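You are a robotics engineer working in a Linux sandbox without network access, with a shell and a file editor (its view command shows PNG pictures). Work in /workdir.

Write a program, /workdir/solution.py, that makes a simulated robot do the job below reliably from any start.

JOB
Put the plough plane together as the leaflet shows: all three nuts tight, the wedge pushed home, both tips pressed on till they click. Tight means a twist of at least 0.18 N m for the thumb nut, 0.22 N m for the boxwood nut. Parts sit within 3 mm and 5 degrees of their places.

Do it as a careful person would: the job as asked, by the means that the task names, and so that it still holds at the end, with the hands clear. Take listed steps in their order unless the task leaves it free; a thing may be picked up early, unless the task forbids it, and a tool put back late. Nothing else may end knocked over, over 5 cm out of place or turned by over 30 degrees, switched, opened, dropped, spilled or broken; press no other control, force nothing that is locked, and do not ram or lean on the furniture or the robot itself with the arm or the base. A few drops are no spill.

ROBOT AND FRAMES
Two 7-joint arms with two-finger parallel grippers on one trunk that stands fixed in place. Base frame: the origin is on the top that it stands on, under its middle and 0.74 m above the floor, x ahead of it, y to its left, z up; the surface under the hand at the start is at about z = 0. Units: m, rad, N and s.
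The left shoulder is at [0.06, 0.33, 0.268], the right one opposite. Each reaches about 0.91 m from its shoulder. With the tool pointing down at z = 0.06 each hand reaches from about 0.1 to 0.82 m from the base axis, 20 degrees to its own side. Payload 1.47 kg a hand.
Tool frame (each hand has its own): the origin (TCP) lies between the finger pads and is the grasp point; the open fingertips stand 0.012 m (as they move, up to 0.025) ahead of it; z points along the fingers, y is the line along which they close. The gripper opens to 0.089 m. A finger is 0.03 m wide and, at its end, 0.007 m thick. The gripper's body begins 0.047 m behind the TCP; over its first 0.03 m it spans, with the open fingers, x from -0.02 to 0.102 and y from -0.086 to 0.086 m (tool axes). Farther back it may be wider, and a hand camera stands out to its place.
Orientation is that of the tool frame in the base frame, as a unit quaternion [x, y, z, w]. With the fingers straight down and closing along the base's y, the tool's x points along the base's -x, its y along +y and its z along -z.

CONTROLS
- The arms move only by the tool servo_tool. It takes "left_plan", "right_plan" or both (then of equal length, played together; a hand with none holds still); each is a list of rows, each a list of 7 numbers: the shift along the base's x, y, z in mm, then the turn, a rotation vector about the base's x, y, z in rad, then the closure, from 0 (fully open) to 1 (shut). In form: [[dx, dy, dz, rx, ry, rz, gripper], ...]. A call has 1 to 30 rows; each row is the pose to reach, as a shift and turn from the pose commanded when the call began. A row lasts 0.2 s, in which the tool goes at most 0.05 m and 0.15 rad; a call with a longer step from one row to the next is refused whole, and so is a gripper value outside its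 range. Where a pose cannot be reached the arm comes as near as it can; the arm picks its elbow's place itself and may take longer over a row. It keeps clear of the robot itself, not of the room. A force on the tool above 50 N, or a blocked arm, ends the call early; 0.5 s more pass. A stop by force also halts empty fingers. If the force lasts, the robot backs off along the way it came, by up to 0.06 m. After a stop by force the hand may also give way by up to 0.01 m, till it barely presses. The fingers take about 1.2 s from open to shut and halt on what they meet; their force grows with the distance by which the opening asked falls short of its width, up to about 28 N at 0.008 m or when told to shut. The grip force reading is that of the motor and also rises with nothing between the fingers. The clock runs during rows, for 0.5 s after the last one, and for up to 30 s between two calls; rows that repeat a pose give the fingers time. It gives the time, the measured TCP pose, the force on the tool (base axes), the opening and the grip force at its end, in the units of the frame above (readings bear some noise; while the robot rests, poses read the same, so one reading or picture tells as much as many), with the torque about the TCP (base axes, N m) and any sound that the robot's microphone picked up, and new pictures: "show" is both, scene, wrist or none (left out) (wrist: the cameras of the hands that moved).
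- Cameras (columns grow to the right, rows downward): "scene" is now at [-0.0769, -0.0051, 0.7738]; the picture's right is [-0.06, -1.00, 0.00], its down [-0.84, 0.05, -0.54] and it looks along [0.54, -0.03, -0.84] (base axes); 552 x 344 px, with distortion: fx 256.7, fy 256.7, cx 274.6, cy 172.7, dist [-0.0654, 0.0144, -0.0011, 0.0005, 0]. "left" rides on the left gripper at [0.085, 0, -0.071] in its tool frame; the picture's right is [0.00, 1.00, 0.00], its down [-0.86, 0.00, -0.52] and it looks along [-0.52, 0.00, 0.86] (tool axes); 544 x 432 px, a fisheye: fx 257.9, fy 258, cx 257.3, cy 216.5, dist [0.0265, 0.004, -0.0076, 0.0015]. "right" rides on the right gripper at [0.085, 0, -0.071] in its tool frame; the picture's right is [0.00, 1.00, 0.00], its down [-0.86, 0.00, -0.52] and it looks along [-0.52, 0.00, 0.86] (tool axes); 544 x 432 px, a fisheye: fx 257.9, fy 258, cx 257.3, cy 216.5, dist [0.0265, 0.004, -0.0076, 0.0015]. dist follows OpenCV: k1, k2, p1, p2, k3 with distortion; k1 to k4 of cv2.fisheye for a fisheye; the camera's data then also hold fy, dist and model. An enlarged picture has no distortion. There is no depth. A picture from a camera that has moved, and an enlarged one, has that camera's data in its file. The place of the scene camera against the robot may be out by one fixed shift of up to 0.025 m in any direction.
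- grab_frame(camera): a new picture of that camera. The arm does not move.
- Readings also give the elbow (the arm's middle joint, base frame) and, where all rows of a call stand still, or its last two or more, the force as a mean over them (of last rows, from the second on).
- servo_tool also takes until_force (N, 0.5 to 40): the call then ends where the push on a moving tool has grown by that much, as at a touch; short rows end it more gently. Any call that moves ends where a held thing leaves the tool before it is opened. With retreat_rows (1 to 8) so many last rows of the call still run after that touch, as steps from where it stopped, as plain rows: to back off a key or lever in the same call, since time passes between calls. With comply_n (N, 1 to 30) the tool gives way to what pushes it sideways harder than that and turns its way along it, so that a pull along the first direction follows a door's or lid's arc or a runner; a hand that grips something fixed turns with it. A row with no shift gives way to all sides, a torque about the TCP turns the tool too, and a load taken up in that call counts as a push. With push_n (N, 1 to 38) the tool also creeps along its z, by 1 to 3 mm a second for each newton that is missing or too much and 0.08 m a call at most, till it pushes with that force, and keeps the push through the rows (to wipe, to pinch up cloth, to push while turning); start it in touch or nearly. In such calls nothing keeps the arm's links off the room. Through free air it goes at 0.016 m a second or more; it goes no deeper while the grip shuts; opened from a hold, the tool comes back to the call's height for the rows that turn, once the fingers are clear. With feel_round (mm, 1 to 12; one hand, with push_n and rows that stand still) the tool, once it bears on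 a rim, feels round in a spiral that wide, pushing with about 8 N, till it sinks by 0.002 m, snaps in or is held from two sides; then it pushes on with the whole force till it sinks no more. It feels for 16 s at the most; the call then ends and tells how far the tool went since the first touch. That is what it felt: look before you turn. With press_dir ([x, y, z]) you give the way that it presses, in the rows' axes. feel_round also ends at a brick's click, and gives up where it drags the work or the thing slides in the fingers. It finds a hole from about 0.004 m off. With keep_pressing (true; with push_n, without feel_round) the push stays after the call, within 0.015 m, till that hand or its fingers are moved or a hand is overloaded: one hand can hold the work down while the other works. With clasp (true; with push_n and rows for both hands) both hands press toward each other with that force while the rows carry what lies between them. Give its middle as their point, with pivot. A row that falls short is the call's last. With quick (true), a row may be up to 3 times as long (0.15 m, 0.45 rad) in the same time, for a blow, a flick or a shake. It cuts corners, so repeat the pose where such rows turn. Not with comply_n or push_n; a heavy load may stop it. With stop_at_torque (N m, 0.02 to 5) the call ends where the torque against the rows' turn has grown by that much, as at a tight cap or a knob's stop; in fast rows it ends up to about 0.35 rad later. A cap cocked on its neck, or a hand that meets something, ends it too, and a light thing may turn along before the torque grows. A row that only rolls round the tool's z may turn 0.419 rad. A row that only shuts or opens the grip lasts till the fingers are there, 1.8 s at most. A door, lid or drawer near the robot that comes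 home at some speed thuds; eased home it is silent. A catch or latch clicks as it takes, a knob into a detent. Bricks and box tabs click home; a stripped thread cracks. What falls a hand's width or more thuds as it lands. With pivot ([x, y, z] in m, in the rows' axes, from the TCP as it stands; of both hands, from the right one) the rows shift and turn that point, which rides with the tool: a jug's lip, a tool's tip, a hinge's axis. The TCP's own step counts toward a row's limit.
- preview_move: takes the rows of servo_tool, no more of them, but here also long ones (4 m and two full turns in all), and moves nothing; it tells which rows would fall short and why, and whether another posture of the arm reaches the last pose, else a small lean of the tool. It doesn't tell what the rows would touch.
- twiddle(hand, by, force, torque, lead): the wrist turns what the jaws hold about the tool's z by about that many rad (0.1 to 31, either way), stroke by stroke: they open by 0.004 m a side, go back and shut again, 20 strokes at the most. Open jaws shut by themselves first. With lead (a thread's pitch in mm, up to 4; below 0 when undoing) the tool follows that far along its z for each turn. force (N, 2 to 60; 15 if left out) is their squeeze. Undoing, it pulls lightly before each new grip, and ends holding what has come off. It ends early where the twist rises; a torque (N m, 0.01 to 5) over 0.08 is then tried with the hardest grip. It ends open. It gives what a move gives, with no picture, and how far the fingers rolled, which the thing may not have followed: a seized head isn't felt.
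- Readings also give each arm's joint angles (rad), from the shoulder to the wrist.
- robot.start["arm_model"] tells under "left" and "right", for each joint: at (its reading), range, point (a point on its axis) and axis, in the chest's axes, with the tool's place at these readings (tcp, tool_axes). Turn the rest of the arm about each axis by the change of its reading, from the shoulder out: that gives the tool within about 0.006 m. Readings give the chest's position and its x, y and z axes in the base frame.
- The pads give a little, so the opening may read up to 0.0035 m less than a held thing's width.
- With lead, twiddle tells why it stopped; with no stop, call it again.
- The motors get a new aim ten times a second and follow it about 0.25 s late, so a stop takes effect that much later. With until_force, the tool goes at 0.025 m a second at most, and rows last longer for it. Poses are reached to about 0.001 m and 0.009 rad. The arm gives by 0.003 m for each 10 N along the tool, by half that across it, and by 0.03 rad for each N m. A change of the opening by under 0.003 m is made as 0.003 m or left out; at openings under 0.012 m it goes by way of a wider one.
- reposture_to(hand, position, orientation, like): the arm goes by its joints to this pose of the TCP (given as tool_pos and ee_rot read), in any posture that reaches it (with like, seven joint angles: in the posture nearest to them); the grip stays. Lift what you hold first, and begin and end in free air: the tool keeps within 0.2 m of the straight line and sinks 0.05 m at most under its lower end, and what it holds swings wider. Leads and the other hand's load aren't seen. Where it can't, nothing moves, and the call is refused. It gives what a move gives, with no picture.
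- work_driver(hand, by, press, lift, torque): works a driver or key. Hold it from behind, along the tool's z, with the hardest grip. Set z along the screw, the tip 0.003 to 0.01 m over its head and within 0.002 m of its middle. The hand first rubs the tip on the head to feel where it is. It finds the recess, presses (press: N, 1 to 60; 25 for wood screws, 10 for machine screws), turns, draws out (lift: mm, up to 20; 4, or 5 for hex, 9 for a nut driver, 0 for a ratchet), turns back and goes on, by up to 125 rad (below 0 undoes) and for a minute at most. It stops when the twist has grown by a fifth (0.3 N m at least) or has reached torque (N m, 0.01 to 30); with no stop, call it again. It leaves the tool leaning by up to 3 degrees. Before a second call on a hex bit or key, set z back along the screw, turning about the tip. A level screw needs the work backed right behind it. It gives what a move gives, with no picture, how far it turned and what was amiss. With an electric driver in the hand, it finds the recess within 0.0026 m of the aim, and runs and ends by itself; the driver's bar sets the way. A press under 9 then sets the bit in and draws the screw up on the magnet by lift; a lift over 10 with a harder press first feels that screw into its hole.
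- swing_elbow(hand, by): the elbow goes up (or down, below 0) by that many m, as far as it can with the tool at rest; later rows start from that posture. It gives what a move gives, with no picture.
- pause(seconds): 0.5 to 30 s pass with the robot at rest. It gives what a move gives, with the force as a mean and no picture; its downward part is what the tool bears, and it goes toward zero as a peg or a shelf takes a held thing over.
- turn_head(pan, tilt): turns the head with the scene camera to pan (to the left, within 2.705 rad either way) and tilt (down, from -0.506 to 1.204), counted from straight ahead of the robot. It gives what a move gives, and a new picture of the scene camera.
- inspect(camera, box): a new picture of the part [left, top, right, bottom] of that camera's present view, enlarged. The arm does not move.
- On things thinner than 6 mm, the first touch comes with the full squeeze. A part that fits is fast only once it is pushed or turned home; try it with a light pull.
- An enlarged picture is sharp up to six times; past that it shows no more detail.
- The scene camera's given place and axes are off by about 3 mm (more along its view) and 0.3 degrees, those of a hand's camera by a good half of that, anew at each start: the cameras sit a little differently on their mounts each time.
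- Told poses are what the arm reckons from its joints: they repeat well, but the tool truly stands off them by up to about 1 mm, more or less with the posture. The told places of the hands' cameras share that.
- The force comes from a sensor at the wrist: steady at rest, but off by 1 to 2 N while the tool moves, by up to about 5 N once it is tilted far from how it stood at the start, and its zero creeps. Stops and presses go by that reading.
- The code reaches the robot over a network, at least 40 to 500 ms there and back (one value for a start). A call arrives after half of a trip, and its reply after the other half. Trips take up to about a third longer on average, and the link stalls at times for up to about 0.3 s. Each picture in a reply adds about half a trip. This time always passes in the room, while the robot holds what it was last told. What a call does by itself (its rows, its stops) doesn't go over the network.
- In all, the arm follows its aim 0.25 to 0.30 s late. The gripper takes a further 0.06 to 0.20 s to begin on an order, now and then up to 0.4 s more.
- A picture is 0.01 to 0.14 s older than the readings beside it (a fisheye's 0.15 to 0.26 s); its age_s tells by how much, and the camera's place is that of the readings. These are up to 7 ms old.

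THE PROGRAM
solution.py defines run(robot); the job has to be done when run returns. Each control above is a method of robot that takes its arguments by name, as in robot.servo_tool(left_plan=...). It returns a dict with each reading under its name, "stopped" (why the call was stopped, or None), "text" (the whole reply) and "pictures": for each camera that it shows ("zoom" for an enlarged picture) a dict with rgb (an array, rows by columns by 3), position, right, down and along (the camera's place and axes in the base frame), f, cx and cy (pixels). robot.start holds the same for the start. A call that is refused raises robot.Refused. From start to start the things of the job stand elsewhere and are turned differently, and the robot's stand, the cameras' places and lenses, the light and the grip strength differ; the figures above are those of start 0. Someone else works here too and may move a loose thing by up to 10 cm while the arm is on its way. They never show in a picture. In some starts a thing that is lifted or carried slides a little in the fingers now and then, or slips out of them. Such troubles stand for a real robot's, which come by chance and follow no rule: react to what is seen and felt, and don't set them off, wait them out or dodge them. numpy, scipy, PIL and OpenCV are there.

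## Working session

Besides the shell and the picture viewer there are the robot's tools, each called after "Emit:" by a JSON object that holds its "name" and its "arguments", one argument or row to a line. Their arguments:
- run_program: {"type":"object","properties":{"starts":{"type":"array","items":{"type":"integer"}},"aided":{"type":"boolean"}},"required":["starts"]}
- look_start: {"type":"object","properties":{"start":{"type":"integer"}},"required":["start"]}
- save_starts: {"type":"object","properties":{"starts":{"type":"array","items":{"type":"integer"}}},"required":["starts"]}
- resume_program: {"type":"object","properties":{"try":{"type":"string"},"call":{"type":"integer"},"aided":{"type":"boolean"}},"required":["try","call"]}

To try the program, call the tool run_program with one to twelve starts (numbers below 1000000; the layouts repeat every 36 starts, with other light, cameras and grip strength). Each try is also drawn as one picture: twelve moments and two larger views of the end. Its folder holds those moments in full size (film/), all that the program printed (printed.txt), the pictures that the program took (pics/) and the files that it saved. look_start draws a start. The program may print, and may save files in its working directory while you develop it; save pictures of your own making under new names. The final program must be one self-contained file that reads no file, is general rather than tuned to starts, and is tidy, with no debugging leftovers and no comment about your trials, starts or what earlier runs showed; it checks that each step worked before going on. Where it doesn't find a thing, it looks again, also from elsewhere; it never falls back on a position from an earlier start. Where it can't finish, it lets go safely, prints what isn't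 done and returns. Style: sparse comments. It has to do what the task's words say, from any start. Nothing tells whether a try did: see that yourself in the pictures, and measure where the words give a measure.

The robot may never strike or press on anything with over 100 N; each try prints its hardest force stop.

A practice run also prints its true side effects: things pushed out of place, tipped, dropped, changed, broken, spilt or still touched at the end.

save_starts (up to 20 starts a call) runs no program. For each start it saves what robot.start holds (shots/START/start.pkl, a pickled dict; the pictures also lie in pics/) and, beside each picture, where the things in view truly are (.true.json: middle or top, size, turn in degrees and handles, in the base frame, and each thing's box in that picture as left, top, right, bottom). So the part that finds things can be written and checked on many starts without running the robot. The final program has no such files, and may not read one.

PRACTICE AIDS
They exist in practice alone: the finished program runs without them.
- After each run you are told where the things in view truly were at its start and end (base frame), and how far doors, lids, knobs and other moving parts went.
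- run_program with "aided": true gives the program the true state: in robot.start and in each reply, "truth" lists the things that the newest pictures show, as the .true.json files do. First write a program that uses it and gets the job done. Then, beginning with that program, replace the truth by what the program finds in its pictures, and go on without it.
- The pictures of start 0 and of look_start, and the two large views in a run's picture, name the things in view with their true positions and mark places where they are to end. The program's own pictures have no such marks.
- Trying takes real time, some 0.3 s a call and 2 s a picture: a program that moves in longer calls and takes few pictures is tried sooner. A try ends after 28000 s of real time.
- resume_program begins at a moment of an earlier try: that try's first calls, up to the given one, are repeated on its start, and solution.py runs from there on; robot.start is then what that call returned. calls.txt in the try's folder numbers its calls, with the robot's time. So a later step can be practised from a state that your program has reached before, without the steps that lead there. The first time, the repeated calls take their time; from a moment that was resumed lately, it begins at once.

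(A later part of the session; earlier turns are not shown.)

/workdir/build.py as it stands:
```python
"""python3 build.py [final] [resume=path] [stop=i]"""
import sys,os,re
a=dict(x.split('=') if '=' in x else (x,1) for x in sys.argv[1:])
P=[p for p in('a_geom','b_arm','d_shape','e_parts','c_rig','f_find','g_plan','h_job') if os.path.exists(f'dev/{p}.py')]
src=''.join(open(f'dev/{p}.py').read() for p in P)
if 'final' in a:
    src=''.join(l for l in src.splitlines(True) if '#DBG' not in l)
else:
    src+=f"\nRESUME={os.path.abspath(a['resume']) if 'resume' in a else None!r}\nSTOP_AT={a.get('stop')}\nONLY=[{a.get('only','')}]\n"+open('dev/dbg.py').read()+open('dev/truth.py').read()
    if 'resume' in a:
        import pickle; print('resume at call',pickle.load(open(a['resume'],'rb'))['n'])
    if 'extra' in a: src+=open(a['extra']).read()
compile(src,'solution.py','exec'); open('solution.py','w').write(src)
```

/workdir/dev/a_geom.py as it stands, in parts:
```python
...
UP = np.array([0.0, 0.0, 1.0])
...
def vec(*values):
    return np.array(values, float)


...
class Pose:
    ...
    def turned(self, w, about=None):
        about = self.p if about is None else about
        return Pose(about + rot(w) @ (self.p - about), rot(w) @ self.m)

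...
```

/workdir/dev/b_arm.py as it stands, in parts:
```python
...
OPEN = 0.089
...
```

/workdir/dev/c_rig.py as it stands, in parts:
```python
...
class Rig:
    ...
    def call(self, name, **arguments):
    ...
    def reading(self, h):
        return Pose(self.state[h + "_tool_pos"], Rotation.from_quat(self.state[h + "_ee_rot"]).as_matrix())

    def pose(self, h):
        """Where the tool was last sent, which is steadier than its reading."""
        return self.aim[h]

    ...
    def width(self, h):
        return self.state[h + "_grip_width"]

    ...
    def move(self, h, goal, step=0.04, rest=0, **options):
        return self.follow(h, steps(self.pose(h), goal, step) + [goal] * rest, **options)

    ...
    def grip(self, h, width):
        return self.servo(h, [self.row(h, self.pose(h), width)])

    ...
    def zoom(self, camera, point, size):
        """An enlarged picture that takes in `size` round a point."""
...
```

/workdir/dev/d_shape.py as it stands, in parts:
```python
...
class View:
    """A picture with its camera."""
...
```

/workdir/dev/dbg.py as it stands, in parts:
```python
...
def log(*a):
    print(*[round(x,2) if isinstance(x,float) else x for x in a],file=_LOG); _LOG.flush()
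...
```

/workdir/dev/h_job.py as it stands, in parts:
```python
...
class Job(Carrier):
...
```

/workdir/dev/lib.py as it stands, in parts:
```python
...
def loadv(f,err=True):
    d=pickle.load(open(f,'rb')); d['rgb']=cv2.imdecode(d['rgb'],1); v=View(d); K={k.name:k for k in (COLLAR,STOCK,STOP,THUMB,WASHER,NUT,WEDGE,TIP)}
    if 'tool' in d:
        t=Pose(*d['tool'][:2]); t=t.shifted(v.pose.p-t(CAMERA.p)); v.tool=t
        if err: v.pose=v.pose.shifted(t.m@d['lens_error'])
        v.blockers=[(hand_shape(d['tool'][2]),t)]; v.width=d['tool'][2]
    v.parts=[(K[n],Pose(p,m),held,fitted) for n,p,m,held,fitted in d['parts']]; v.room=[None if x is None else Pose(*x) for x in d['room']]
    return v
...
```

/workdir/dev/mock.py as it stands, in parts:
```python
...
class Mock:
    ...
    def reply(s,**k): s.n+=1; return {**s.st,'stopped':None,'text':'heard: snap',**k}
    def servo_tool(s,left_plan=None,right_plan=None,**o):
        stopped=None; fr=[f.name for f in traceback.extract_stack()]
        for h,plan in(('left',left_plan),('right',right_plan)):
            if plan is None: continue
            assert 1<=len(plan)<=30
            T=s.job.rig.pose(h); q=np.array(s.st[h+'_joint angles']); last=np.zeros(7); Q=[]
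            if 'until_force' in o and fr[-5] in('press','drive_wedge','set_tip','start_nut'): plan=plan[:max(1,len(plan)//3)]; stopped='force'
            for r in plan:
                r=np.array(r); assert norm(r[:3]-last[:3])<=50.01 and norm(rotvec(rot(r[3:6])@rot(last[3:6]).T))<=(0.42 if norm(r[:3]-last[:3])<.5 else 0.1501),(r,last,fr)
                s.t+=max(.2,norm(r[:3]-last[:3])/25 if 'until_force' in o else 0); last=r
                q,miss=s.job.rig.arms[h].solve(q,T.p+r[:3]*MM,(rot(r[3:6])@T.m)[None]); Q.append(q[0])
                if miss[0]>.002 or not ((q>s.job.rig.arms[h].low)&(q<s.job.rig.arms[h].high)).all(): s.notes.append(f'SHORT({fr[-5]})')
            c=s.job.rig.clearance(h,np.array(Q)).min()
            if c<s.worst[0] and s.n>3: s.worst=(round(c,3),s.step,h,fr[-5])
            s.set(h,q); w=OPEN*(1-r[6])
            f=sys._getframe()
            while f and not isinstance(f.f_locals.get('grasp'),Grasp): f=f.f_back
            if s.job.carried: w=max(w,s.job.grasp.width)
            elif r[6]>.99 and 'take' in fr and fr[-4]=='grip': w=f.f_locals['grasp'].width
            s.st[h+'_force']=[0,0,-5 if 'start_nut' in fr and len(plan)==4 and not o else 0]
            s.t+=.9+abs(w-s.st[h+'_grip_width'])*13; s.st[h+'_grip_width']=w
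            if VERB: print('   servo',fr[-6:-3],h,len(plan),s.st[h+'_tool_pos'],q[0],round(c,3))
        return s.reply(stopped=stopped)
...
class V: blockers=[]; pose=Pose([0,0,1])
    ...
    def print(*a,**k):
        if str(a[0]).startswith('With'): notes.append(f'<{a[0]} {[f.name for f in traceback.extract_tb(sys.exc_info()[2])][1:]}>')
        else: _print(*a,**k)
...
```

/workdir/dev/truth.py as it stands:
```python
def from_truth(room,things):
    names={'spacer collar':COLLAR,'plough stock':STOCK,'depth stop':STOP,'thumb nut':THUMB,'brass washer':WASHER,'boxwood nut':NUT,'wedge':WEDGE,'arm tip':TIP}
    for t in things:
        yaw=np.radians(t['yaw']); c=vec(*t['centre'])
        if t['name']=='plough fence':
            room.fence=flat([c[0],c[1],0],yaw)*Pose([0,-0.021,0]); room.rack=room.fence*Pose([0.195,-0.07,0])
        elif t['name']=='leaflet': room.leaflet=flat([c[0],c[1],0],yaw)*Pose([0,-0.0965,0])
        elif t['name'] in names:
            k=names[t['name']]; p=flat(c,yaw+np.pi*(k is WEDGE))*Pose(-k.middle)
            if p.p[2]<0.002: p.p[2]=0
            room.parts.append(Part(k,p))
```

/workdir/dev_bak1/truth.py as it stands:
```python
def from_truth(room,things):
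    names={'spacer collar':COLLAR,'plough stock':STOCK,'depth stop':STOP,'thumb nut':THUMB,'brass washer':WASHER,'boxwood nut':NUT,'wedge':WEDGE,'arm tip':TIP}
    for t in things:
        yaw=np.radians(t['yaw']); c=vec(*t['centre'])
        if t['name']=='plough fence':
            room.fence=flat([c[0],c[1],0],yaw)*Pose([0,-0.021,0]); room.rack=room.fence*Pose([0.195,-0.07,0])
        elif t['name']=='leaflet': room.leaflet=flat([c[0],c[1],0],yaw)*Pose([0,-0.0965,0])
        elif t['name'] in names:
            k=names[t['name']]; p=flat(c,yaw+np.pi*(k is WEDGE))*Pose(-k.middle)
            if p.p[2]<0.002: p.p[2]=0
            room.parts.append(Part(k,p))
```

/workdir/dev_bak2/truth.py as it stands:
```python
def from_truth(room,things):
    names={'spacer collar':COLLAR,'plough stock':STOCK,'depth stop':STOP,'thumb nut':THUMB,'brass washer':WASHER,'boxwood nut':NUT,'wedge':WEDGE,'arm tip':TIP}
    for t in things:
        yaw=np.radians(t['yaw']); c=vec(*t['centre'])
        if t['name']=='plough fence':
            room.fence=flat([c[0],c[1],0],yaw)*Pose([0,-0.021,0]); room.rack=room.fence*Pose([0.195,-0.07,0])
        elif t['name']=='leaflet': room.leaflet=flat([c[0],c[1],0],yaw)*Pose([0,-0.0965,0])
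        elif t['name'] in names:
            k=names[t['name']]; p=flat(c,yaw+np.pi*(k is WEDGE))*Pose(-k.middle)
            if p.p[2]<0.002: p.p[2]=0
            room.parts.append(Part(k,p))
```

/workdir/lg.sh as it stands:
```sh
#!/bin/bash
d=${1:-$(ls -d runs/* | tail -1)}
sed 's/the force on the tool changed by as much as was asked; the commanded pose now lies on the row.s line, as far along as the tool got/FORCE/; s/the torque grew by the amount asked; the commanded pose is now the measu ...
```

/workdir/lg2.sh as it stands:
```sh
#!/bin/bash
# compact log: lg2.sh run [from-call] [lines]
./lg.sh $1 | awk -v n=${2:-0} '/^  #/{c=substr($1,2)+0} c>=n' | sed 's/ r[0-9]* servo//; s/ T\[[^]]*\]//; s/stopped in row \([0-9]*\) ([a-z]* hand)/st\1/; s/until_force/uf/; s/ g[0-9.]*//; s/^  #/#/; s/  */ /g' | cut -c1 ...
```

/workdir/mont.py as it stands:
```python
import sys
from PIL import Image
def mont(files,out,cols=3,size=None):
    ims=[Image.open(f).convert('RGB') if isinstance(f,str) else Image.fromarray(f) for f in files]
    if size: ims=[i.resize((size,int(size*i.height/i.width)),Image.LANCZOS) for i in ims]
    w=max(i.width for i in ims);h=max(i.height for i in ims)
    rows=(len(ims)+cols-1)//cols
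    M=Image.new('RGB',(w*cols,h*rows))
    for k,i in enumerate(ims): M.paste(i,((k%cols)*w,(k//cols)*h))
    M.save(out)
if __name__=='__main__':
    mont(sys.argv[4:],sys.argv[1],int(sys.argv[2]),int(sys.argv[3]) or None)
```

```bash
cd /workdir; cat /tmp/mk1.txt | cut -c1-200 | grep -E 'FAIL|<|SHORT'; wc -l /tmp/mk1.txt; C=230 ./lg2.sh runs/031_start132 0 900 | grep -A75 '== pick thumb' | cut -c1-200
```

```text
27 t734 n247 j2 cpu142 (np.float64(0.015), 'wedge', 'right', 'take') l r0.3 l r l/4.2 l l SHORT(regrip)SHORT(regrip)SHORT(tighten)l/5.2 l/5.2 <With the wedge: the left arm has no clear way. ['pick', '
  File "/workdir/dev/mock.py", line 90, in <module>
52 /tmp/mk1.txt
== pick thumb nut [ 0.28 -0.08 -0.00] [((0.11), 'right', (0, 0)), ((0.12), 'right', (0, 0))]
#75 t153.2 right=9 p[0.2809,-0.0802,0.0748] F[0.5,0.2,0.1] w0.0129
#76 t154.4 right=1 p[0.2812,-0.081,0.0747] F[0.5,0.5,-0.2] w0.0338
look thumb nut [-1.17 1.90 -0.00] 0.0 0.66 tilt 0.0 [thumb truth-seen [ 0.77 -0.30 0.50] tilt 0]
#78 t157.1 right=6 uf=6 p[0.2803,-0.0783,0.0313] F[0.3,0.2,-0.1] w0.0338
#79 t158.5 right=1 p[0.2802,-0.0783,0.0314] F[0.3,0.4,0.3] w0.0258
#80 t163.4 right=19 p[0.3742,0.1905,0.1445] F[0.1,0.2,-1.0] w0.0258
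held [-0.79 0.20 -0.60] 0.0 0.63 free [ 0.34 -0.14 0.24] [-0.60 0.50 -0.00] 0.62
target [-1.78 -0.54 -0.00] -0.29 0.48
 z-free [ 1.40 -0.23 -2.43] 0.64
 stud [ 0.03 0.13 -0.00] 0.73
#82 t165.6 right=3 p[0.3723,0.1903,0.125] F[0.4,0.3,-0.4] w0.0258
#83 t167.2 right=5 uf=5 p[0.3732,0.1905,0.1206] F[0.6,0.3,0.2] w0.0255 st5: FORCE
touch at [0.00 0.00 7.35]
#84 t172.1 right=21 stop_at_torque=0.12 p[0.3751,0.1897,0.12] F[3.2,1.3,1.6] w0.0255
#85 t174.7 right=10 stop_at_torque=0.12 p[0.3743,0.1888,0.1194] F[3.1,2.4,0.5] w0.0255
#86 t176.1 right=4 p[0.3732,0.1881,0.1214] F[3.1,2.7,-3.5] w0.0255
pull -3.1
#87 t176.9 right=1 p[0.374,0.1889,0.1198] F[3.7,2.5,-0.2] w0.0255
#88 t178.7 right=1 p[0.3742,0.1888,0.1194] F[0.4,0.2,0.1] w0.0319
#89 t182.3 right=14 p[0.3735,0.1902,0.1184] F[0.3,0.2,0.1] w0.0319
#90 t186.3 right=12 stop_at_torque=0.08 p[0.3736,0.1897,0.1177] F[1.8,-0.3,0.0] w0.0258
#91 t189.9 right=14 p[0.3736,0.1905,0.1182] F[0.4,0.4,-0.1] w0.0319
#92 t193.9 right=12 stop_at_torque=0.08 p[0.3739,0.1896,0.1164] F[2.8,1.0,0.0] w0.0255
#93 t197.5 right=14 p[0.3735,0.1895,0.1171] F[0.2,0.1,-0.1] w0.0323
#94 t201.3 right=12 stop_at_torque=0.08 p[0.3737,0.1895,0.1163] F[1.3,-0.7,0.2] w0.0258
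#95 t205.2 right=14 p[0.3737,0.1898,0.1161] F[0.1,0.3,0.0] w0.0319
#96 t209.4 right=12 stop_at_torque=0.08 p[0.3739,0.19,0.1154] F[2.0,2.2,0.0] w0.0255
#97 t213.0 right=14 p[0.3731,0.1899,0.1157] F[0.3,0.2,0.1] w0.0319
#98 t217.0 right=12 stop_at_torque=0.08 p[0.3739,0.1897,0.115] F[2.7,-1.0,0.0] w0.0258
#99 t220.6 right=14 p[0.3735,0.1898,0.1144] F[0.2,0.2,-0.1] w0.0323
#100 t224.4 right=12 stop_at_torque=0.08 p[0.3738,0.1903,0.1136] F[2.6,1.9,-0.2] w0.0255
#101 t228.0 right=14 p[0.373,0.1896,0.1142] F[0.2,0.2,-0.1] w0.0319
#102 t232.2 right=12 stop_at_torque=0.08 p[0.374,0.1897,0.1139] F[1.1,-1.3,0.7] w0.0255
#103 t235.9 right=14 p[0.3729,0.1896,0.1125] F[0.3,0.4,0.1] w0.0319
#104 t240.1 right=12 stop_at_torque=0.08 p[0.3738,0.1895,0.1122] F[2.9,-0.5,-0.1] w0.0258
#105 t243.7 right=14 p[0.3737,0.1897,0.1124] F[0.4,0.4,-0.2] w0.0323
#106 t245.4 right=12 stop_at_torque=0.08 p[0.374,0.1901,0.1122] F[1.4,-0.3,0.1] w0.0255 st4: TORQUE
#107 t247.2 right=4 p[0.3714,0.1904,0.1136] F[0.6,0.6,0.1] w0.0319
#108 t257.7 r665 twidd by=3 lead=1.0 torque=0.25 p[0.3762,0.1884,0.1132] F[0.3,0.2,-0.2] w0.0384 fingers rolled: 3.002 strokes: 2
#109 t275.9 r717 twidd by=3 lead=1.0 torque=0.25 p[0.3755,0.1892,0.1128] F[-1.6,1.5,-0.3] w0.0384 fingers rolled: 3.002 strokes: 3
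#110 t313.9 r851 twidd by=3 lead=1.0 torque=0.25 p[0.3745,0.1879,0.1119] F[0.1,0.5,0.1] w0.0258 fingers rolled: 2.67 strokes: 5 stopped: the arm has no room for the strokes
#111 t339.0 r955 twidd by=3 lead=1.0 torque=0.25 p[0.3734,0.1863,0.1123] F[0.6,0.4,0.0] w0.0255 fingers rolled: 0.052 strokes: 3 stopped: the arm has no room for the strokes
#112 t340.3 right=1 p[0.3731,0.186,0.1519] F[0.4,0.1,0.1] w0.0323
target [ 1.83 -0.34 0.00] 0.42 0.54
 z-free [-0.53 -0.65 1.31] 0.75
 stud [0.00 0.00 0.00] 0.0
gap thumb nut [-0.05 0.50 0.55] 0.66 [thumb truth-seen [ 0.54 -0.51 0.15] tilt 0] [stock truth-seen [-0.09 1.30 0.85] tilt 0]
FAILED the thumb nut is not tight on its seat ['tighten:1844']
#114 t341.9 right=1 p[0.3751,0.1896,0.1522] F[0.9,0.6,0.1] w0.0323
#115 t345.8 right=16 p[0.375,0.1898,0.1132] F[0.5,0.4,0.0] w0.0323
#116 t347.3 right=12 stop_at_torque=0.08 p[0.3745,0.19,0.1132] F[-0.3,0.4,0.3] w0.0255 st3: TORQUE
#117 t348.9 right=4 p[0.3751,0.1896,0.1132] F[0.6,0.6,0.1] w0.0319
#118 t359.3 r1007 twidd by=3 lead=1.0 torque=0.25 p[0.3747,0.1893,0.1117] F[0.3,0.0,0.0] w0.0388 fingers rolled: 3.002 strokes: 2
#119 t388.3 r1093 twidd by=3 lead=1.0 torque=0.25 p[0.3753,0.1899,0.1117] F[-0.3,0.2,-0.1] w0.0388 fingers rolled: 3.002 strokes: 4
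#120 t424.0 r1175 twidd by=3 lead=1.0 torque=0.25 p[0.3748,0.1902,0.1094] F[0.3,-0.1,0.0] w0.0597 fingers rolled: 3.002 strokes: 3
#121 t458.6 r1281 twidd by=3 lead=1.0 torque=0.25 p[0.3727,0.195,0.109] F[-2.2,1.7,-1.1] w0.0585 fingers rolled: 3.002 strokes: 3
#122 t460.2 right=1 p[0.3755,0.194,0.1481] F[0.6,0.1,0.0] w0.0589
target [1.47 0.93 0.00] -0.04 0.69
 z-free [ 0.04 -0.25 0.47] 0.66
 stud [0.00 0.00 0.00] 0.0
gap thumb nut [ 0.01 -0.00 0.31] 0.63 [thumb truth-seen [ 0.46 -0.75 0.39] tilt 0] [stock truth-seen [0.20 0.92 0.85] tilt 0]
FAILED the thumb nut is not tight on its seat ['tighten:1844']
#124 t462.3 right=1 p[0.3768,0.1908,0.1497] F[0.5,0.2,0.2] w0.0589
#125 t466.3 right=14 p[0.3767,0.1906,0.1158] F[0.5,0.1,0.3] w0.0315
#126 t467.6 right=12 stop_at_torque=0.08 p[0.3767,0.1902,0.1141] F[0.5,-0.6,-0.2] w0.0258 st3: TORQUE
#127 t469.6 right=4 p[0.3755,0.1911,0.1132] F[0.3,0.1,0.2] w0.0319
#128 t479.3 r1331 twidd by=3 lead=1.0 torque=0.25 p[0.3742,0.1903,0.1125] F[0.6,0.2,0.0] w0.0388 fingers rolled: 3.002 strokes: 2
#129 t498.1 r1387 twidd by=3 lead=1.0 torque=0.25 p[0.3751,0.1895,0.1123] F[-0.3,0.5,0.0] w0.0384 fingers rolled: 3.002 strokes: 3
#130 t522.1 r1457 twidd by=3 lead=1.0 torque=0.25 p[0.3756,0.1898,0.1119] F[0.5,0.0,0.1] w0.0384 fingers rolled: 3.002 strokes: 3
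#131 t547.6 r1536 twidd by=3 lead=1.0 torque=0.25 p[0.3742,0.19,0.1116] F[0.5,0.1,0.3] w0.0384 fingers rolled: 3.002 strokes: 3
#132 t548.6 right=2 p[0.3744,0.1899,0.1517] F[0.5,0.0,0.0] w0.0384
target [-1.60 -2.51 -0.00] -0.03 0.54
 z-free [-0.16 0.44 -0.92] 0.61
 stud [0.00 0.00 0.00] 0.0
gap thumb nut [-0.37 0.09 0.16] 0.62 [thumb truth-seen [0.72 0.55 0.53] tilt 0] [stock truth-seen [-1.29 0.28 0.86] tilt 0]
```

```bash
cd /workdir && for s in 118 137 117 125 116 143; do echo == $s; grep -B2 'twidd' runs/031_start$s/log.txt | grep -E 'twidd|TORQUE' | sed 's/ r[0-9]* / /; s/right_plan/R/; s/left_plan/L/; s/stopped in row/st/' | cut -c1-290; done; grep -A3 -B1 -E '#(106|108|116|118|126|128) ' runs/031_start132/log.txt | grep -E '#(106|108|116|118|126|128) ' | cut -c1-330; tail -12 /tmp/mk1.txt | cut -c1-200
```

```text
== 118
  #126 t322.1 twidd by=3 lead=1.0 torque=0.25 p[0.5005,-0.0306,0.1135] F[-0.1,0.4,0.2] T[-0.06,-0.01,0.01] w0.0387 g0.0 fingers rolled: 0.175 strokes: 2 stopped: the twist at the wrist rose to the torque asked for
  #184 t475.4 twidd by=3 lead=1.7999999999999998 torque=0.3 p[0.5615,-0.0353,0.111] F[-0.2,0.7,0.0] T[-0.1,-0.02,0.01] w0.0593 g0.0 fingers rolled: 0.349 strokes: 2 stopped: the twist at the wrist rose to the torque asked for
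  #226 t599.4 twidd by=3 lead=1.7999999999999998 torque=0.3 p[0.4399,-0.0349,0.1105] F[-0.2,0.5,0.0] T[-0.08,-0.02,0.02] w0.0593 g0.0 fingers rolled: 0.349 strokes: 2 stopped: the twist at the wrist rose to the torque asked for
== 137
  #129 t340.4 twidd by=3 lead=1.0 torque=0.25 p[0.5016,-0.0295,0.1143] F[0.1,0.4,-0.1] T[-0.06,0.02,0.0] w0.0385 g0.1 fingers rolled: 0.192 strokes: 2 stopped: the twist at the wrist rose to the torque asked for
  #199 t503.2 twidd by=3 lead=1.7999999999999998 torque=0.3 p[0.5606,-0.0336,0.1107] F[-0.1,0.2,-0.4] T[-0.04,-0.03,-0.01] w0.0596 g0.1 fingers rolled: 0.175 strokes: 2 stopped: the twist at the wrist rose to the torque asked for
  #242 t628.6 twidd by=3 lead=1.7999999999999998 torque=0.3 p[0.4397,-0.0336,0.1114] F[0.2,0.3,-0.5] T[-0.05,0.03,-0.01] w0.0592 g0.0 fingers rolled: 0.175 strokes: 2 stopped: the twist at the wrist rose to the torque asked for
== 117
  #119 t303.7 twidd by=3 lead=1.0 torque=0.25 p[0.5002,-0.029,0.1149] F[0.2,0.0,-0.1] T[-0.01,0.04,0.0] w0.0385 g0.1 fingers rolled: 0.175 strokes: 2 stopped: the twist at the wrist rose to the torque asked for
  #177 t452.6 twidd by=3 lead=1.7999999999999998 torque=0.3 p[0.5594,-0.0339,0.1096] F[0.2,-0.2,0.3] T[0.02,0.03,0.01] w0.0593 g0.1 fingers rolled: 0.349 strokes: 2 stopped: the twist at the wrist rose to the torque asked for
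  #221 t588.8 twidd by=3 lead=1.7999999999999998 torque=0.3 p[0.4394,-0.0337,0.1101] F[0.3,-0.2,0.3] T[0.03,0.04,0.0] w0.0585 g0.1 fingers rolled: 0.175 strokes: 2 stopped: the twist at the wrist rose to the torque asked for
== 125
  #133 t344.9 twidd by=3 lead=1.0 torque=0.25 p[0.4987,0.0313,0.1144] F[-0.3,-1.3,0.3] T[-0.08,0.0,0.03] w0.038 g0.0 fingers rolled: 2.461 strokes: 3 stopped: the twist at the wrist rose to the torque asked for
  #206 t522.5 twidd by=3 lead=1.7999999999999998 torque=0.3 p[0.4398,0.0356,0.1103] F[-0.3,-0.6,0.5] T[0.09,-0.06,0.01] w0.0585 g0.0 fingers rolled: 0.175 strokes: 2 stopped: the twist at the wrist rose to the torque asked for
  #250 t655.7 twidd by=3 lead=1.7999999999999998 torque=0.3 p[0.5598,0.0339,0.1106] F[-0.7,0.3,0.0] T[-0.04,-0.12,0.01] w0.0592 g0.0 fingers rolled: 0.192 strokes: 2 stopped: the twist at the wrist rose to the torque asked for
== 116
  #124 t339.9 twidd by=3 lead=1.0 torque=0.25 p[0.5001,0.0334,0.1123] F[0.1,-0.4,0.0] T[0.07,0.02,0.0] w0.0389 g0.1 fingers rolled: 0.279 strokes: 2 stopped: the twist at the wrist rose to the torque asked for
  #194 t528.7 twidd by=3 lead=1.7999999999999998 torque=0.3 p[0.4405,0.0341,0.1108] F[-0.3,-0.2,-0.1] T[0.03,-0.06,0.01] w0.0596 g0.0 fingers rolled: 0.175 strokes: 2 stopped: the twist at the wrist rose to the torque asked for
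  #228 t646.6 twidd by=3 lead=1.7999999999999998 torque=0.3 p[0.5587,0.0361,0.111] F[0.2,-0.5,0.3] T[0.07,0.06,0.0] w0.058 g0.1 fingers rolled: 0.175 strokes: 2 stopped: the twist at the wrist rose to the torque asked for
== 143
  #133 t334.5 twidd by=3 lead=1.0 torque=0.25 p[0.499,0.0325,0.1146] F[0.2,0.0,0.3] T[0.0,0.04,-0.01] w0.0385 g0.0 fingers rolled: 0.192 strokes: 2 stopped: the twist at the wrist rose to the torque asked for
  #206 t519.7 twidd by=3 lead=1.7999999999999998 torque=0.3 p[0.4384,0.0362,0.1114] F[0.0,0.0,0.4] T[0.0,0.01,0.01] w0.058 g0.1 fingers rolled: 0.175 strokes: 2 stopped: the twist at the wrist rose to the torque asked for
  #239 t628.6 twidd by=3 lead=1.7999999999999998 torque=0.3 p[0.559,0.036,0.1109] F[0.7,-0.5,0.5] T[0.06,0.12,0.01] w0.0583 g0.1 fingers rolled: 0.175 strokes: 2 stopped: the twist at the wrist rose to the torque asked for
  #106 t245.4 r630 servo right_plan=12 stop_at_torque=0.08 p[0.374,0.1901,0.1122] F[1.4,-0.3,0.1] T[-0.04,0.02,0.01] w0.0255 g10.9 stopped in row 4 (right hand): the torque grew by the amount asked; the commanded pose is now the measured one
  #108 t257.7 r665 twidd by=3 lead=1.0 torque=0.25 p[0.3762,0.1884,0.1132] F[0.3,0.2,-0.2] T[-0.04,0.05,0.0] w0.0384 g0.1 fingers rolled: 3.002 strokes: 2
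  #116 t347.3 r974 servo right_plan=12 stop_at_torque=0.08 p[0.3745,0.19,0.1132] F[-0.3,0.4,0.3] T[-0.08,0.06,-0.02] w0.0255 g10.1 stopped in row 3 (right hand): the torque grew by the amount asked; the commanded pose is now the measured one
  #118 t359.3 r1007 twidd by=3 lead=1.0 torque=0.25 p[0.3747,0.1893,0.1117] F[0.3,0.0,0.0] T[-0.02,0.05,0.0] w0.0388 g0.1 fingers rolled: 3.002 strokes: 2
  #126 t467.6 r1298 servo right_plan=12 stop_at_torque=0.08 p[0.3767,0.1902,0.1141] F[0.5,-0.6,-0.2] T[-0.03,0.05,0.01] w0.0258 g10.6 stopped in row 3 (right hand): the torque grew by the amount asked; the commanded pose is now the measured one
  #128 t479.3 r1331 twidd by=3 lead=1.0 torque=0.25 p[0.3742,0.1903,0.1125] F[0.6,0.2,0.0] T[-0.04,0.1,0.0] w0.0388 g0.0 fingers rolled: 3.002 strokes: 2
    self.notice([self.look_out(place)], place, 0.25, rig.balls([opposite(self.hand)]))
    ~~~~~~~~~~~^^^^^^^^^^^^^^^^^^^^^^^^^^^^^^^^^^^^^^^^^^^^^^^^^^^^^^^^^^^^^^^^^^^^^^^
  File "/workdir/dev/h_job.py", line 156, in notice
    detect(views, middle, half, self.missing(), room, balls)
    ~~~~~~^^^^^^^^^^^^^^^^^^^^^^^^^^^^^^^^^^^^^^^^^^^^^^^^^^
  File "/workdir/dev/f_find.py", line 164, in detect
    charts[cell] = Chart(views, middle, half, cell, things, balls)
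                   ~~~~~^^^^^^^^^^^^^^^^^^^^^^^^^^^^^^^^^^^^^^^^^^
  File "/workdir/dev/f_find.py", line 17, in __init__
    uv = view.project(ground)
         ^^^^^^^^^^^^
AttributeError: 'V' object has no attribute 'project'
```

```bash
cd /workdir && cat > /tmp/x.py <<'EOF'

def run(robot):
    job=Job(robot); rig=job.rig; h='right'
    rig.closure[h]=1-rig.width(h)/OPEN
    def T(): return np.array(rig.state[h+'_ft_torque'])
    log('T0',T())
    for w in (0.0218,0.019,0):
        rig.grip(h,w); log('grip',w,T(),rig.state[h+'_finger_force'])
        for i in range(6):
            rig.move(h,rig.pose(h).turned(-UP*0.03),rest=2); log('  T',T())
        rig.grip(h,0.032); rig.move(h,rig.pose(h).turned(UP*0.18))
    for f in (15,30,60):
        rig.call('twiddle',hand=h,by=0.5,lead=1.0,torque=0.25,force=f); rig.aim[h]=rig.reading(h); rig.closure[h]=1-rig.width(h)/OPEN
EOF
python3 build.py extra=/tmp/x.py; sed -n 105,109p runs/031_start132/calls.txt | cut -c1-200
```

```text
105 243.7 s servo_tool
106 245.4 s servo_tool
107 247.2 s servo_tool
108 257.7 s twiddle
109 275.9 s twiddle
```

Emit:
{"name": "resume_program", "arguments": {
  "try": "runs/031_start132",
  "call": 107,
  "aided": true
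}}

```text
start 132: the program ran to its end; ended at 300 s after 30 calls; force stops 0; side effects: pp stop is still touched; picture: runs/032_start132/film.png
truly, at the start (base frame, m): plough stock middle [0.471, 0.409, 0.02], turned 54.0 degrees; wedge middle [0.578, 0.314, 0.006], turned 178.0 degrees; depth stop middle [0.258, 0.247, 0.009], turned -64.0 degrees; spacer collar middle [0.531, 0.162, 0.006], turned -35.0 degrees; brass washer middle [0.191, 0.099, 0.019], turned -135.0 degrees; spacer collar middle [0.526, 0.079, 0.006], turned -61.0 degrees; brass washer middle [0.152, 0.06, 0.019], turned -135.0 degrees; thumb nut middle [0.28, -0.079, 0.008], turned 164.0 degrees; boxwood nut middle [0.034, 0.108, 0.008], turned -121.0 degrees; arm tip middle [0.216, 0.211, 0.009], turned -58.0 degrees; boxwood nut middle [0.312, 0.048, 0.008], turned 71.0 degrees; arm tip middle [0.289, 0.195, 0.009], turned -164.0 degrees; plough fence middle [0.393, 0.173, 0.061], turned -135.0 degrees; leaflet middle [0.591, -0.052, 0.133], turned -135.0 degrees
truly, at the end (base frame, m): plough stock middle [0.379, 0.186, 0.07], turned -135.0 degrees; wedge middle [0.578, 0.314, 0.006], turned 178.0 degrees; depth stop middle [0.38, 0.184, 0.086], turned -135.0 degrees; spacer collar middle [0.421, 0.229, 0.044], turned -17.0 degrees; brass washer middle [0.191, 0.099, 0.019], turned -135.0 degrees; spacer collar middle [0.336, 0.144, 0.044], turned -31.0 degrees; brass washer middle [0.152, 0.06, 0.019], turned -135.0 degrees; thumb nut middle [0.376, 0.189, 0.091], turned -97.0 degrees; boxwood nut middle [0.034, 0.108, 0.008], turned -121.0 degrees; arm tip middle [0.216, 0.211, 0.009], turned -58.0 degrees; boxwood nut middle [0.312, 0.048, 0.008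], turned 71.0 degrees; arm tip middle [0.289, 0.195, 0.009], turned -164.0 degrees; plough fence middle [0.393, 0.172, 0.061], turned -135.0 degrees; leaflet middle [0.591, -0.052, 0.133], turned -135.0 degrees
```

```bash
cd /workdir && grep -v '^  #.*servo' runs/032_start132/log.txt | cut -c1-260; grep '^  #.*servo' runs/032_start132/log.txt | cut -c1-150 | sed -n '1,3p;19,27p'
```

```text
T0 [-0.09  0.07  0.00]
grip 0.02 [-0.06  0.06  0.00] 10.9
  T [-0.03  0.06  0.04]
  T [0.05 0.03 0.05]
  T [0.01 0.01 0.01]
  T [-0.02  0.06  0.00]
  T [0.01 0.03 0.06]
  T [0.01 0.02 0.06]
grip 0.02 [-0.05  0.08 -0.02] 17.1
  T [-0.02  0.06  0.07]
  T [0.02 0.04 0.06]
  T [0.03 0.03 0.05]
  T [0.03 0.04 0.07]
  T [ 0.07 -0.01  0.05]
  T [0.06 0.02 0.07]
grip 0 [0.02 0.04 0.00] 22.2
  T [0.00 0.01 0.07]
  T [0.01 0.04 0.07]
  T [ 0.03 -0.02  0.01]
  T [-0.01  0.04  0.06]
  T [0.03 0.01 0.07]
  T [0.02 0.02 0.07]
  #28 t287.5 r638 twidd by=0.5 lead=1.0 torque=0.25 force=15 p[0.3728,0.1923,0.113] F[0.3,0.3,-0.2] T[-0.05,0.04,0.0] w0.0388 g0.0 fingers rolled: 0.506 strokes: 1
  #29 t294.0 r661 twidd by=0.5 lead=1.0 torque=0.25 force=30 p[0.3739,0.193,0.1129] F[-1.3,1.0,-0.8] T[0.0,0.08,0.0] w0.0388 g0.1 fingers rolled: 0.506 strokes: 1
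  #30 t300.2 r684 twidd by=0.5 lead=1.0 torque=0.25 force=60 p[0.3753,0.1929,0.1126] F[-1.0,1.3,-0.5] T[0.05,0.11,-0.02] w0.0384 g0.1 fingers rolled: 0.506 strokes: 1
  #1 t248.4 r519 servo right_plan=1 p[0.3715,0.191,0.1136] F[0.3,3.0,1.7] T[-0.06,0.06,0.0] w0.0258 g10.9
  #2 t249.6 r522 servo right_plan=3 p[0.3717,0.1909,0.1135] F[0.5,3.0,1.6] T[-0.03,0.06,0.04] w0.0258 g10.1
  #3 t250.8 r526 servo right_plan=3 p[0.372,0.1909,0.1134] F[2.1,4.4,0.7] T[0.05,0.03,0.05] w0.0258 g10.6
  #19 t271.4 r588 servo right_plan=1 p[0.3722,0.191,0.1134] F[1.2,1.5,-0.1] T[0.02,0.04,0.0] w0.0258 g22.2
  #20 t272.6 r592 servo right_plan=3 p[0.3719,0.191,0.1129] F[2.2,2.4,0.0] T[0.0,0.01,0.07] w0.0258 g21.6
  #21 t273.8 r595 servo right_plan=3 p[0.372,0.191,0.1129] F[1.3,2.8,0.0] T[0.01,0.04,0.07] w0.0258 g22.0
  #22 t275.0 r599 servo right_plan=3 p[0.372,0.1911,0.1129] F[1.1,3.1,-0.2] T[0.03,-0.02,0.01] w0.0255 g21.8
  #23 t276.2 r604 servo right_plan=3 p[0.372,0.1912,0.113] F[2.8,4.3,-0.1] T[-0.01,0.04,0.06] w0.0255 g21.9
  #24 t277.4 r609 servo right_plan=3 p[0.372,0.1914,0.113] F[2.7,4.8,-0.2] T[0.03,0.01,0.07] w0.0255 g21.3
  #25 t278.6 r612 servo right_plan=3 p[0.372,0.1914,0.113] F[2.6,4.4,-0.1] T[0.02,0.02,0.07] w0.0255 g22.0
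  #26 t280.3 r618 servo right_plan=1 p[0.372,0.1914,0.1129] F[0.4,0.2,-0.2] T[-0.04,0.07,-0.01] w0.0315 g0.1
  #27 t281.3 r619 servo right_plan=2 p[0.3714,0.1907,0.1125] F[0.4,0.4,-0.1] T[-0.07,0.06,0.0] w0.0315 g0.1
```

```bash
cd /workdir && grep -h heard runs/031_start132/log.txt runs/032_start132/log.txt | cut -c1-200; python3 - <<'EOF'
import pickle,glob
for f in sorted(glob.glob('runs/031_start132/v*.pkl')):
    if int(f[-7:-4])<70: continue
    d=pickle.load(open(f,'rb')); print(f[-8:],[(t['name'][:7],t['centre'],t['yaw'],t['tilt']) for t in d['truth'] if t['name'] in('thumb nut','depth stop','plough stock')])
print(d['truth'][0])
EOF
ls runs/031_start132/*.jpg | tail -9
```

```text
v074.pkl [('plough ', [0.377, 0.188, 0.07], -135.0, 0), ('depth s', [0.379, 0.186, 0.086], -135.0, 0), ('thumb n', [0.28, -0.079, 0.008], 164.0, 0)]
v077.pkl [('plough ', [0.377, 0.188, 0.07], -135.0, 0), ('depth s', [0.379, 0.186, 0.086], -135.0, 0), ('thumb n', [0.28, -0.079, 0.008], 164.0, 0)]
v081.pkl [('plough ', [0.377, 0.188, 0.07], -135.0, 0), ('depth s', [0.379, 0.186, 0.086], -135.0, 0), ('thumb n', [0.375, 0.19, 0.121], -77.0, 0)]
v113.pkl [('plough ', [0.378, 0.186, 0.07], -135.0, 0), ('depth s', [0.38, 0.185, 0.086], -134.0, 0), ('thumb n', [0.375, 0.189, 0.09], -85.0, 0)]
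v123.pkl [('plough ', [0.379, 0.187, 0.07], -135.0, 0), ('depth s', [0.381, 0.185, 0.086], -134.0, 0), ('thumb n', [0.376, 0.19, 0.09], -103.0, 0)]
v133.pkl [('plough ', [0.378, 0.186, 0.07], -135.0, 0), ('depth s', [0.38, 0.184, 0.086], -134.0, 0), ('thumb n', [0.375, 0.189, 0.09], -106.0, 0)]
v143.pkl [('plough ', [0.379, 0.186, 0.07], -135.0, 0), ('depth s', [0.381, 0.184, 0.086], -134.0, 0), ('thumb n', [0.376, 0.189, 0.09], -109.0, 0)]
v152.pkl [('plough ', [0.379, 0.187, 0.07], -135.0, 0), ('depth s', [0.381, 0.185, 0.086], -134.0, 0), ('thumb n', [0.376, 0.19, 0.09], -108.0, 0)]
v162.pkl [('plough ', [0.378, 0.187, 0.07], -135.0, 0), ('depth s', [0.38, 0.185, 0.086], -134.0, 0), ('thumb n', [0.375, 0.19, 0.09], -109.0, 0)]
{'name': 'plough stock', 'centre': [0.378, 0.187, 0.07], 'size': [0.2, 0.068, 0.04], 'yaw': -135.0, 'tilt': 0, 'foot_top_z': [0.05, 0.09]}
runs/031_start132/o074_gap.jpg
runs/031_start132/o077_look.jpg
runs/031_start132/o081_bring.jpg
runs/031_start132/o113_gap.jpg
runs/031_start132/o123_gap.jpg
runs/031_start132/o133_gap.jpg
runs/031_start132/o143_gap.jpg
runs/031_start132/o152_gap.jpg
runs/031_start132/o162_gap.jpg
```

```bash
cd /workdir && cat > /tmp/x.py <<'EOF'

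def run(robot):
    job=Job(robot); rig=job.rig; h='right'
    rig.closure[h]=1-rig.width(h)/OPEN
    for c in ('scene','right','left'): rig.lens[c]=View(rig.call('grab_frame',camera=c)['pictures'][c]); rig.lens_error[c]=np.zeros(3)
    def T(): return np.array(rig.state[h+'_ft_torque'])
    def see():
        rig.zoom(h,rig.pose(h)([0,0,.02]),.08); log('TRUTH',[(t['name'][:7],t['centre'],t['yaw'],t['tilt'],t['foot_top_z']) for t in rig.truth if t['name'] in('thumb nut','depth stop')])
    see()
    rig.move(h,Pose(vec(.3745,.1898,.1135),rig.pose(h).m))
    for w in (0.0218,0):
        rig.grip(h,w); see()
        for i in range(3):
            rig.move(h,rig.pose(h).turned(-UP*0.14),rest=1); log('  T',T()); see()
        rig.grip(h,0.032); rig.move(h,rig.pose(h).turned(UP*0.42)); see()
EOF
python3 build.py extra=/tmp/x.py
```

```text
(no output)
```

Emit:
{"name": "resume_program", "arguments": {
  "try": "runs/031_start132",
  "call": 107,
  "aided": true
}}

```text
start 132: the program ran to its end; ended at 264 s after 27 calls; force stops 0; side effects: none; picture: runs/033_start132/film.png
truly, at the start (base frame, m): plough stock middle [0.471, 0.409, 0.02], turned 54.0 degrees; wedge middle [0.578, 0.314, 0.006], turned 178.0 degrees; depth stop middle [0.258, 0.247, 0.009], turned -64.0 degrees; spacer collar middle [0.531, 0.162, 0.006], turned -35.0 degrees; brass washer middle [0.191, 0.099, 0.019], turned -135.0 degrees; spacer collar middle [0.526, 0.079, 0.006], turned -61.0 degrees; brass washer middle [0.152, 0.06, 0.019], turned -135.0 degrees; thumb nut middle [0.28, -0.079, 0.008], turned 164.0 degrees; boxwood nut middle [0.034, 0.108, 0.008], turned -121.0 degrees; arm tip middle [0.216, 0.211, 0.009], turned -58.0 degrees; boxwood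 nut middle [0.312, 0.048, 0.008], turned 71.0 degrees; arm tip middle [0.289, 0.195, 0.009], turned -164.0 degrees; plough fence middle [0.393, 0.173, 0.061], turned -135.0 degrees; leaflet middle [0.591, -0.052, 0.133], turned -135.0 degrees
truly, at the end (base frame, m): plough stock middle [0.378, 0.187, 0.07], turned -136.0 degrees; wedge middle [0.578, 0.314, 0.006], turned 178.0 degrees; depth stop middle [0.379, 0.186, 0.086], turned -135.0 degrees; spacer collar middle [0.42, 0.23, 0.044], turned -17.0 degrees; brass washer middle [0.191, 0.099, 0.019], turned -135.0 degrees; brass washer middle [0.152, 0.06, 0.019], turned -135.0 degrees; thumb nut middle [0.375, 0.19, 0.09], turned -95.0 degrees; boxwood nut middle [0.034, 0.108, 0.008], turned -121.0 degrees; arm tip middle [0.216, 0.211, 0.009], turned -58.0 degrees; boxwood nut middle [0.312, 0.048, 0.008], turned 71.0 degrees; arm tip middle [0.289, 0.195, 0.009], turned -164.0 degrees; plough fence middle [0.392, 0.172, 0.061], turned -135.0 degrees; leaflet middle [0.591, -0.052, 0.133], turned -135.0 degrees
```

```bash
cd /workdir && grep -E '^TRUTH|^  T' runs/033_start132/log.txt | cut -c1-200; python3 - <<'EOF'
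PIECES=('a_geom','b_arm','d_shape','e_parts')
exec(open('/workdir/dev/lib.py').read())
F=sorted(glob.glob('runs/033_start132/v*.pkl'))
mont([loadv(f).rgb for f in (F[0],F[1],F[4])]+[cv2.imread('runs/031_start132/o113_gap.jpg')[...,::-1]],'/tmp/m.png',2)
EOF
```

```text
TRUTH [('depth s', [0.379, 0.185, 0.086], -134.0, 0, [0.077, 0.095]), ('thumb n', [0.375, 0.19, 0.09], -85.0, 0, [0.083, 0.098])]
TRUTH [('depth s', [0.38, 0.186, 0.086], -135.0, 0, [0.077, 0.095]), ('thumb n', [0.375, 0.19, 0.09], -85.0, 0, [0.083, 0.098])]
  T [-0.04  0.05  0.02]
TRUTH [('depth s', [0.38, 0.186, 0.086], -135.0, 0, [0.077, 0.095]), ('thumb n', [0.375, 0.19, 0.09], -86.0, 0, [0.083, 0.098])]
  T [-0.06  0.09  0.05]
TRUTH [('depth s', [0.38, 0.186, 0.086], -135.0, 0, [0.077, 0.095]), ('thumb n', [0.375, 0.19, 0.09], -88.0, 0, [0.083, 0.098])]
  T [-0.05  0.09  0.03]
TRUTH [('depth s', [0.38, 0.186, 0.086], -135.0, 0, [0.077, 0.095]), ('thumb n', [0.375, 0.19, 0.09], -88.0, 0, [0.083, 0.098])]
TRUTH [('depth s', [0.38, 0.186, 0.086], -135.0, 0, [0.077, 0.095]), ('thumb n', [0.375, 0.19, 0.09], -88.0, 0, [0.083, 0.098])]
TRUTH [('depth s', [0.379, 0.185, 0.086], -135.0, 0, [0.077, 0.095]), ('thumb n', [0.375, 0.19, 0.09], -88.0, 0, [0.083, 0.098])]
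  T [-0.07  0.08  0.03]
TRUTH [('depth s', [0.379, 0.185, 0.086], -135.0, 0, [0.077, 0.095]), ('thumb n', [0.375, 0.19, 0.09], -89.0, 0, [0.083, 0.098])]
  T [-0.02  0.07  0.08]
TRUTH [('depth s', [0.379, 0.185, 0.086], -135.0, 0, [0.077, 0.095]), ('thumb n', [0.375, 0.19, 0.09], -91.0, 0, [0.083, 0.098])]
  T [-0.06  0.11  0.14]
TRUTH [('depth s', [0.379, 0.186, 0.086], -135.0, 0, [0.077, 0.095]), ('thumb n', [0.375, 0.19, 0.09], -95.0, 0, [0.083, 0.098])]
TRUTH [('depth s', [0.379, 0.186, 0.086], -135.0, 0, [0.077, 0.095]), ('thumb n', [0.375, 0.19, 0.09], -95.0, 0, [0.083, 0.098])]
```

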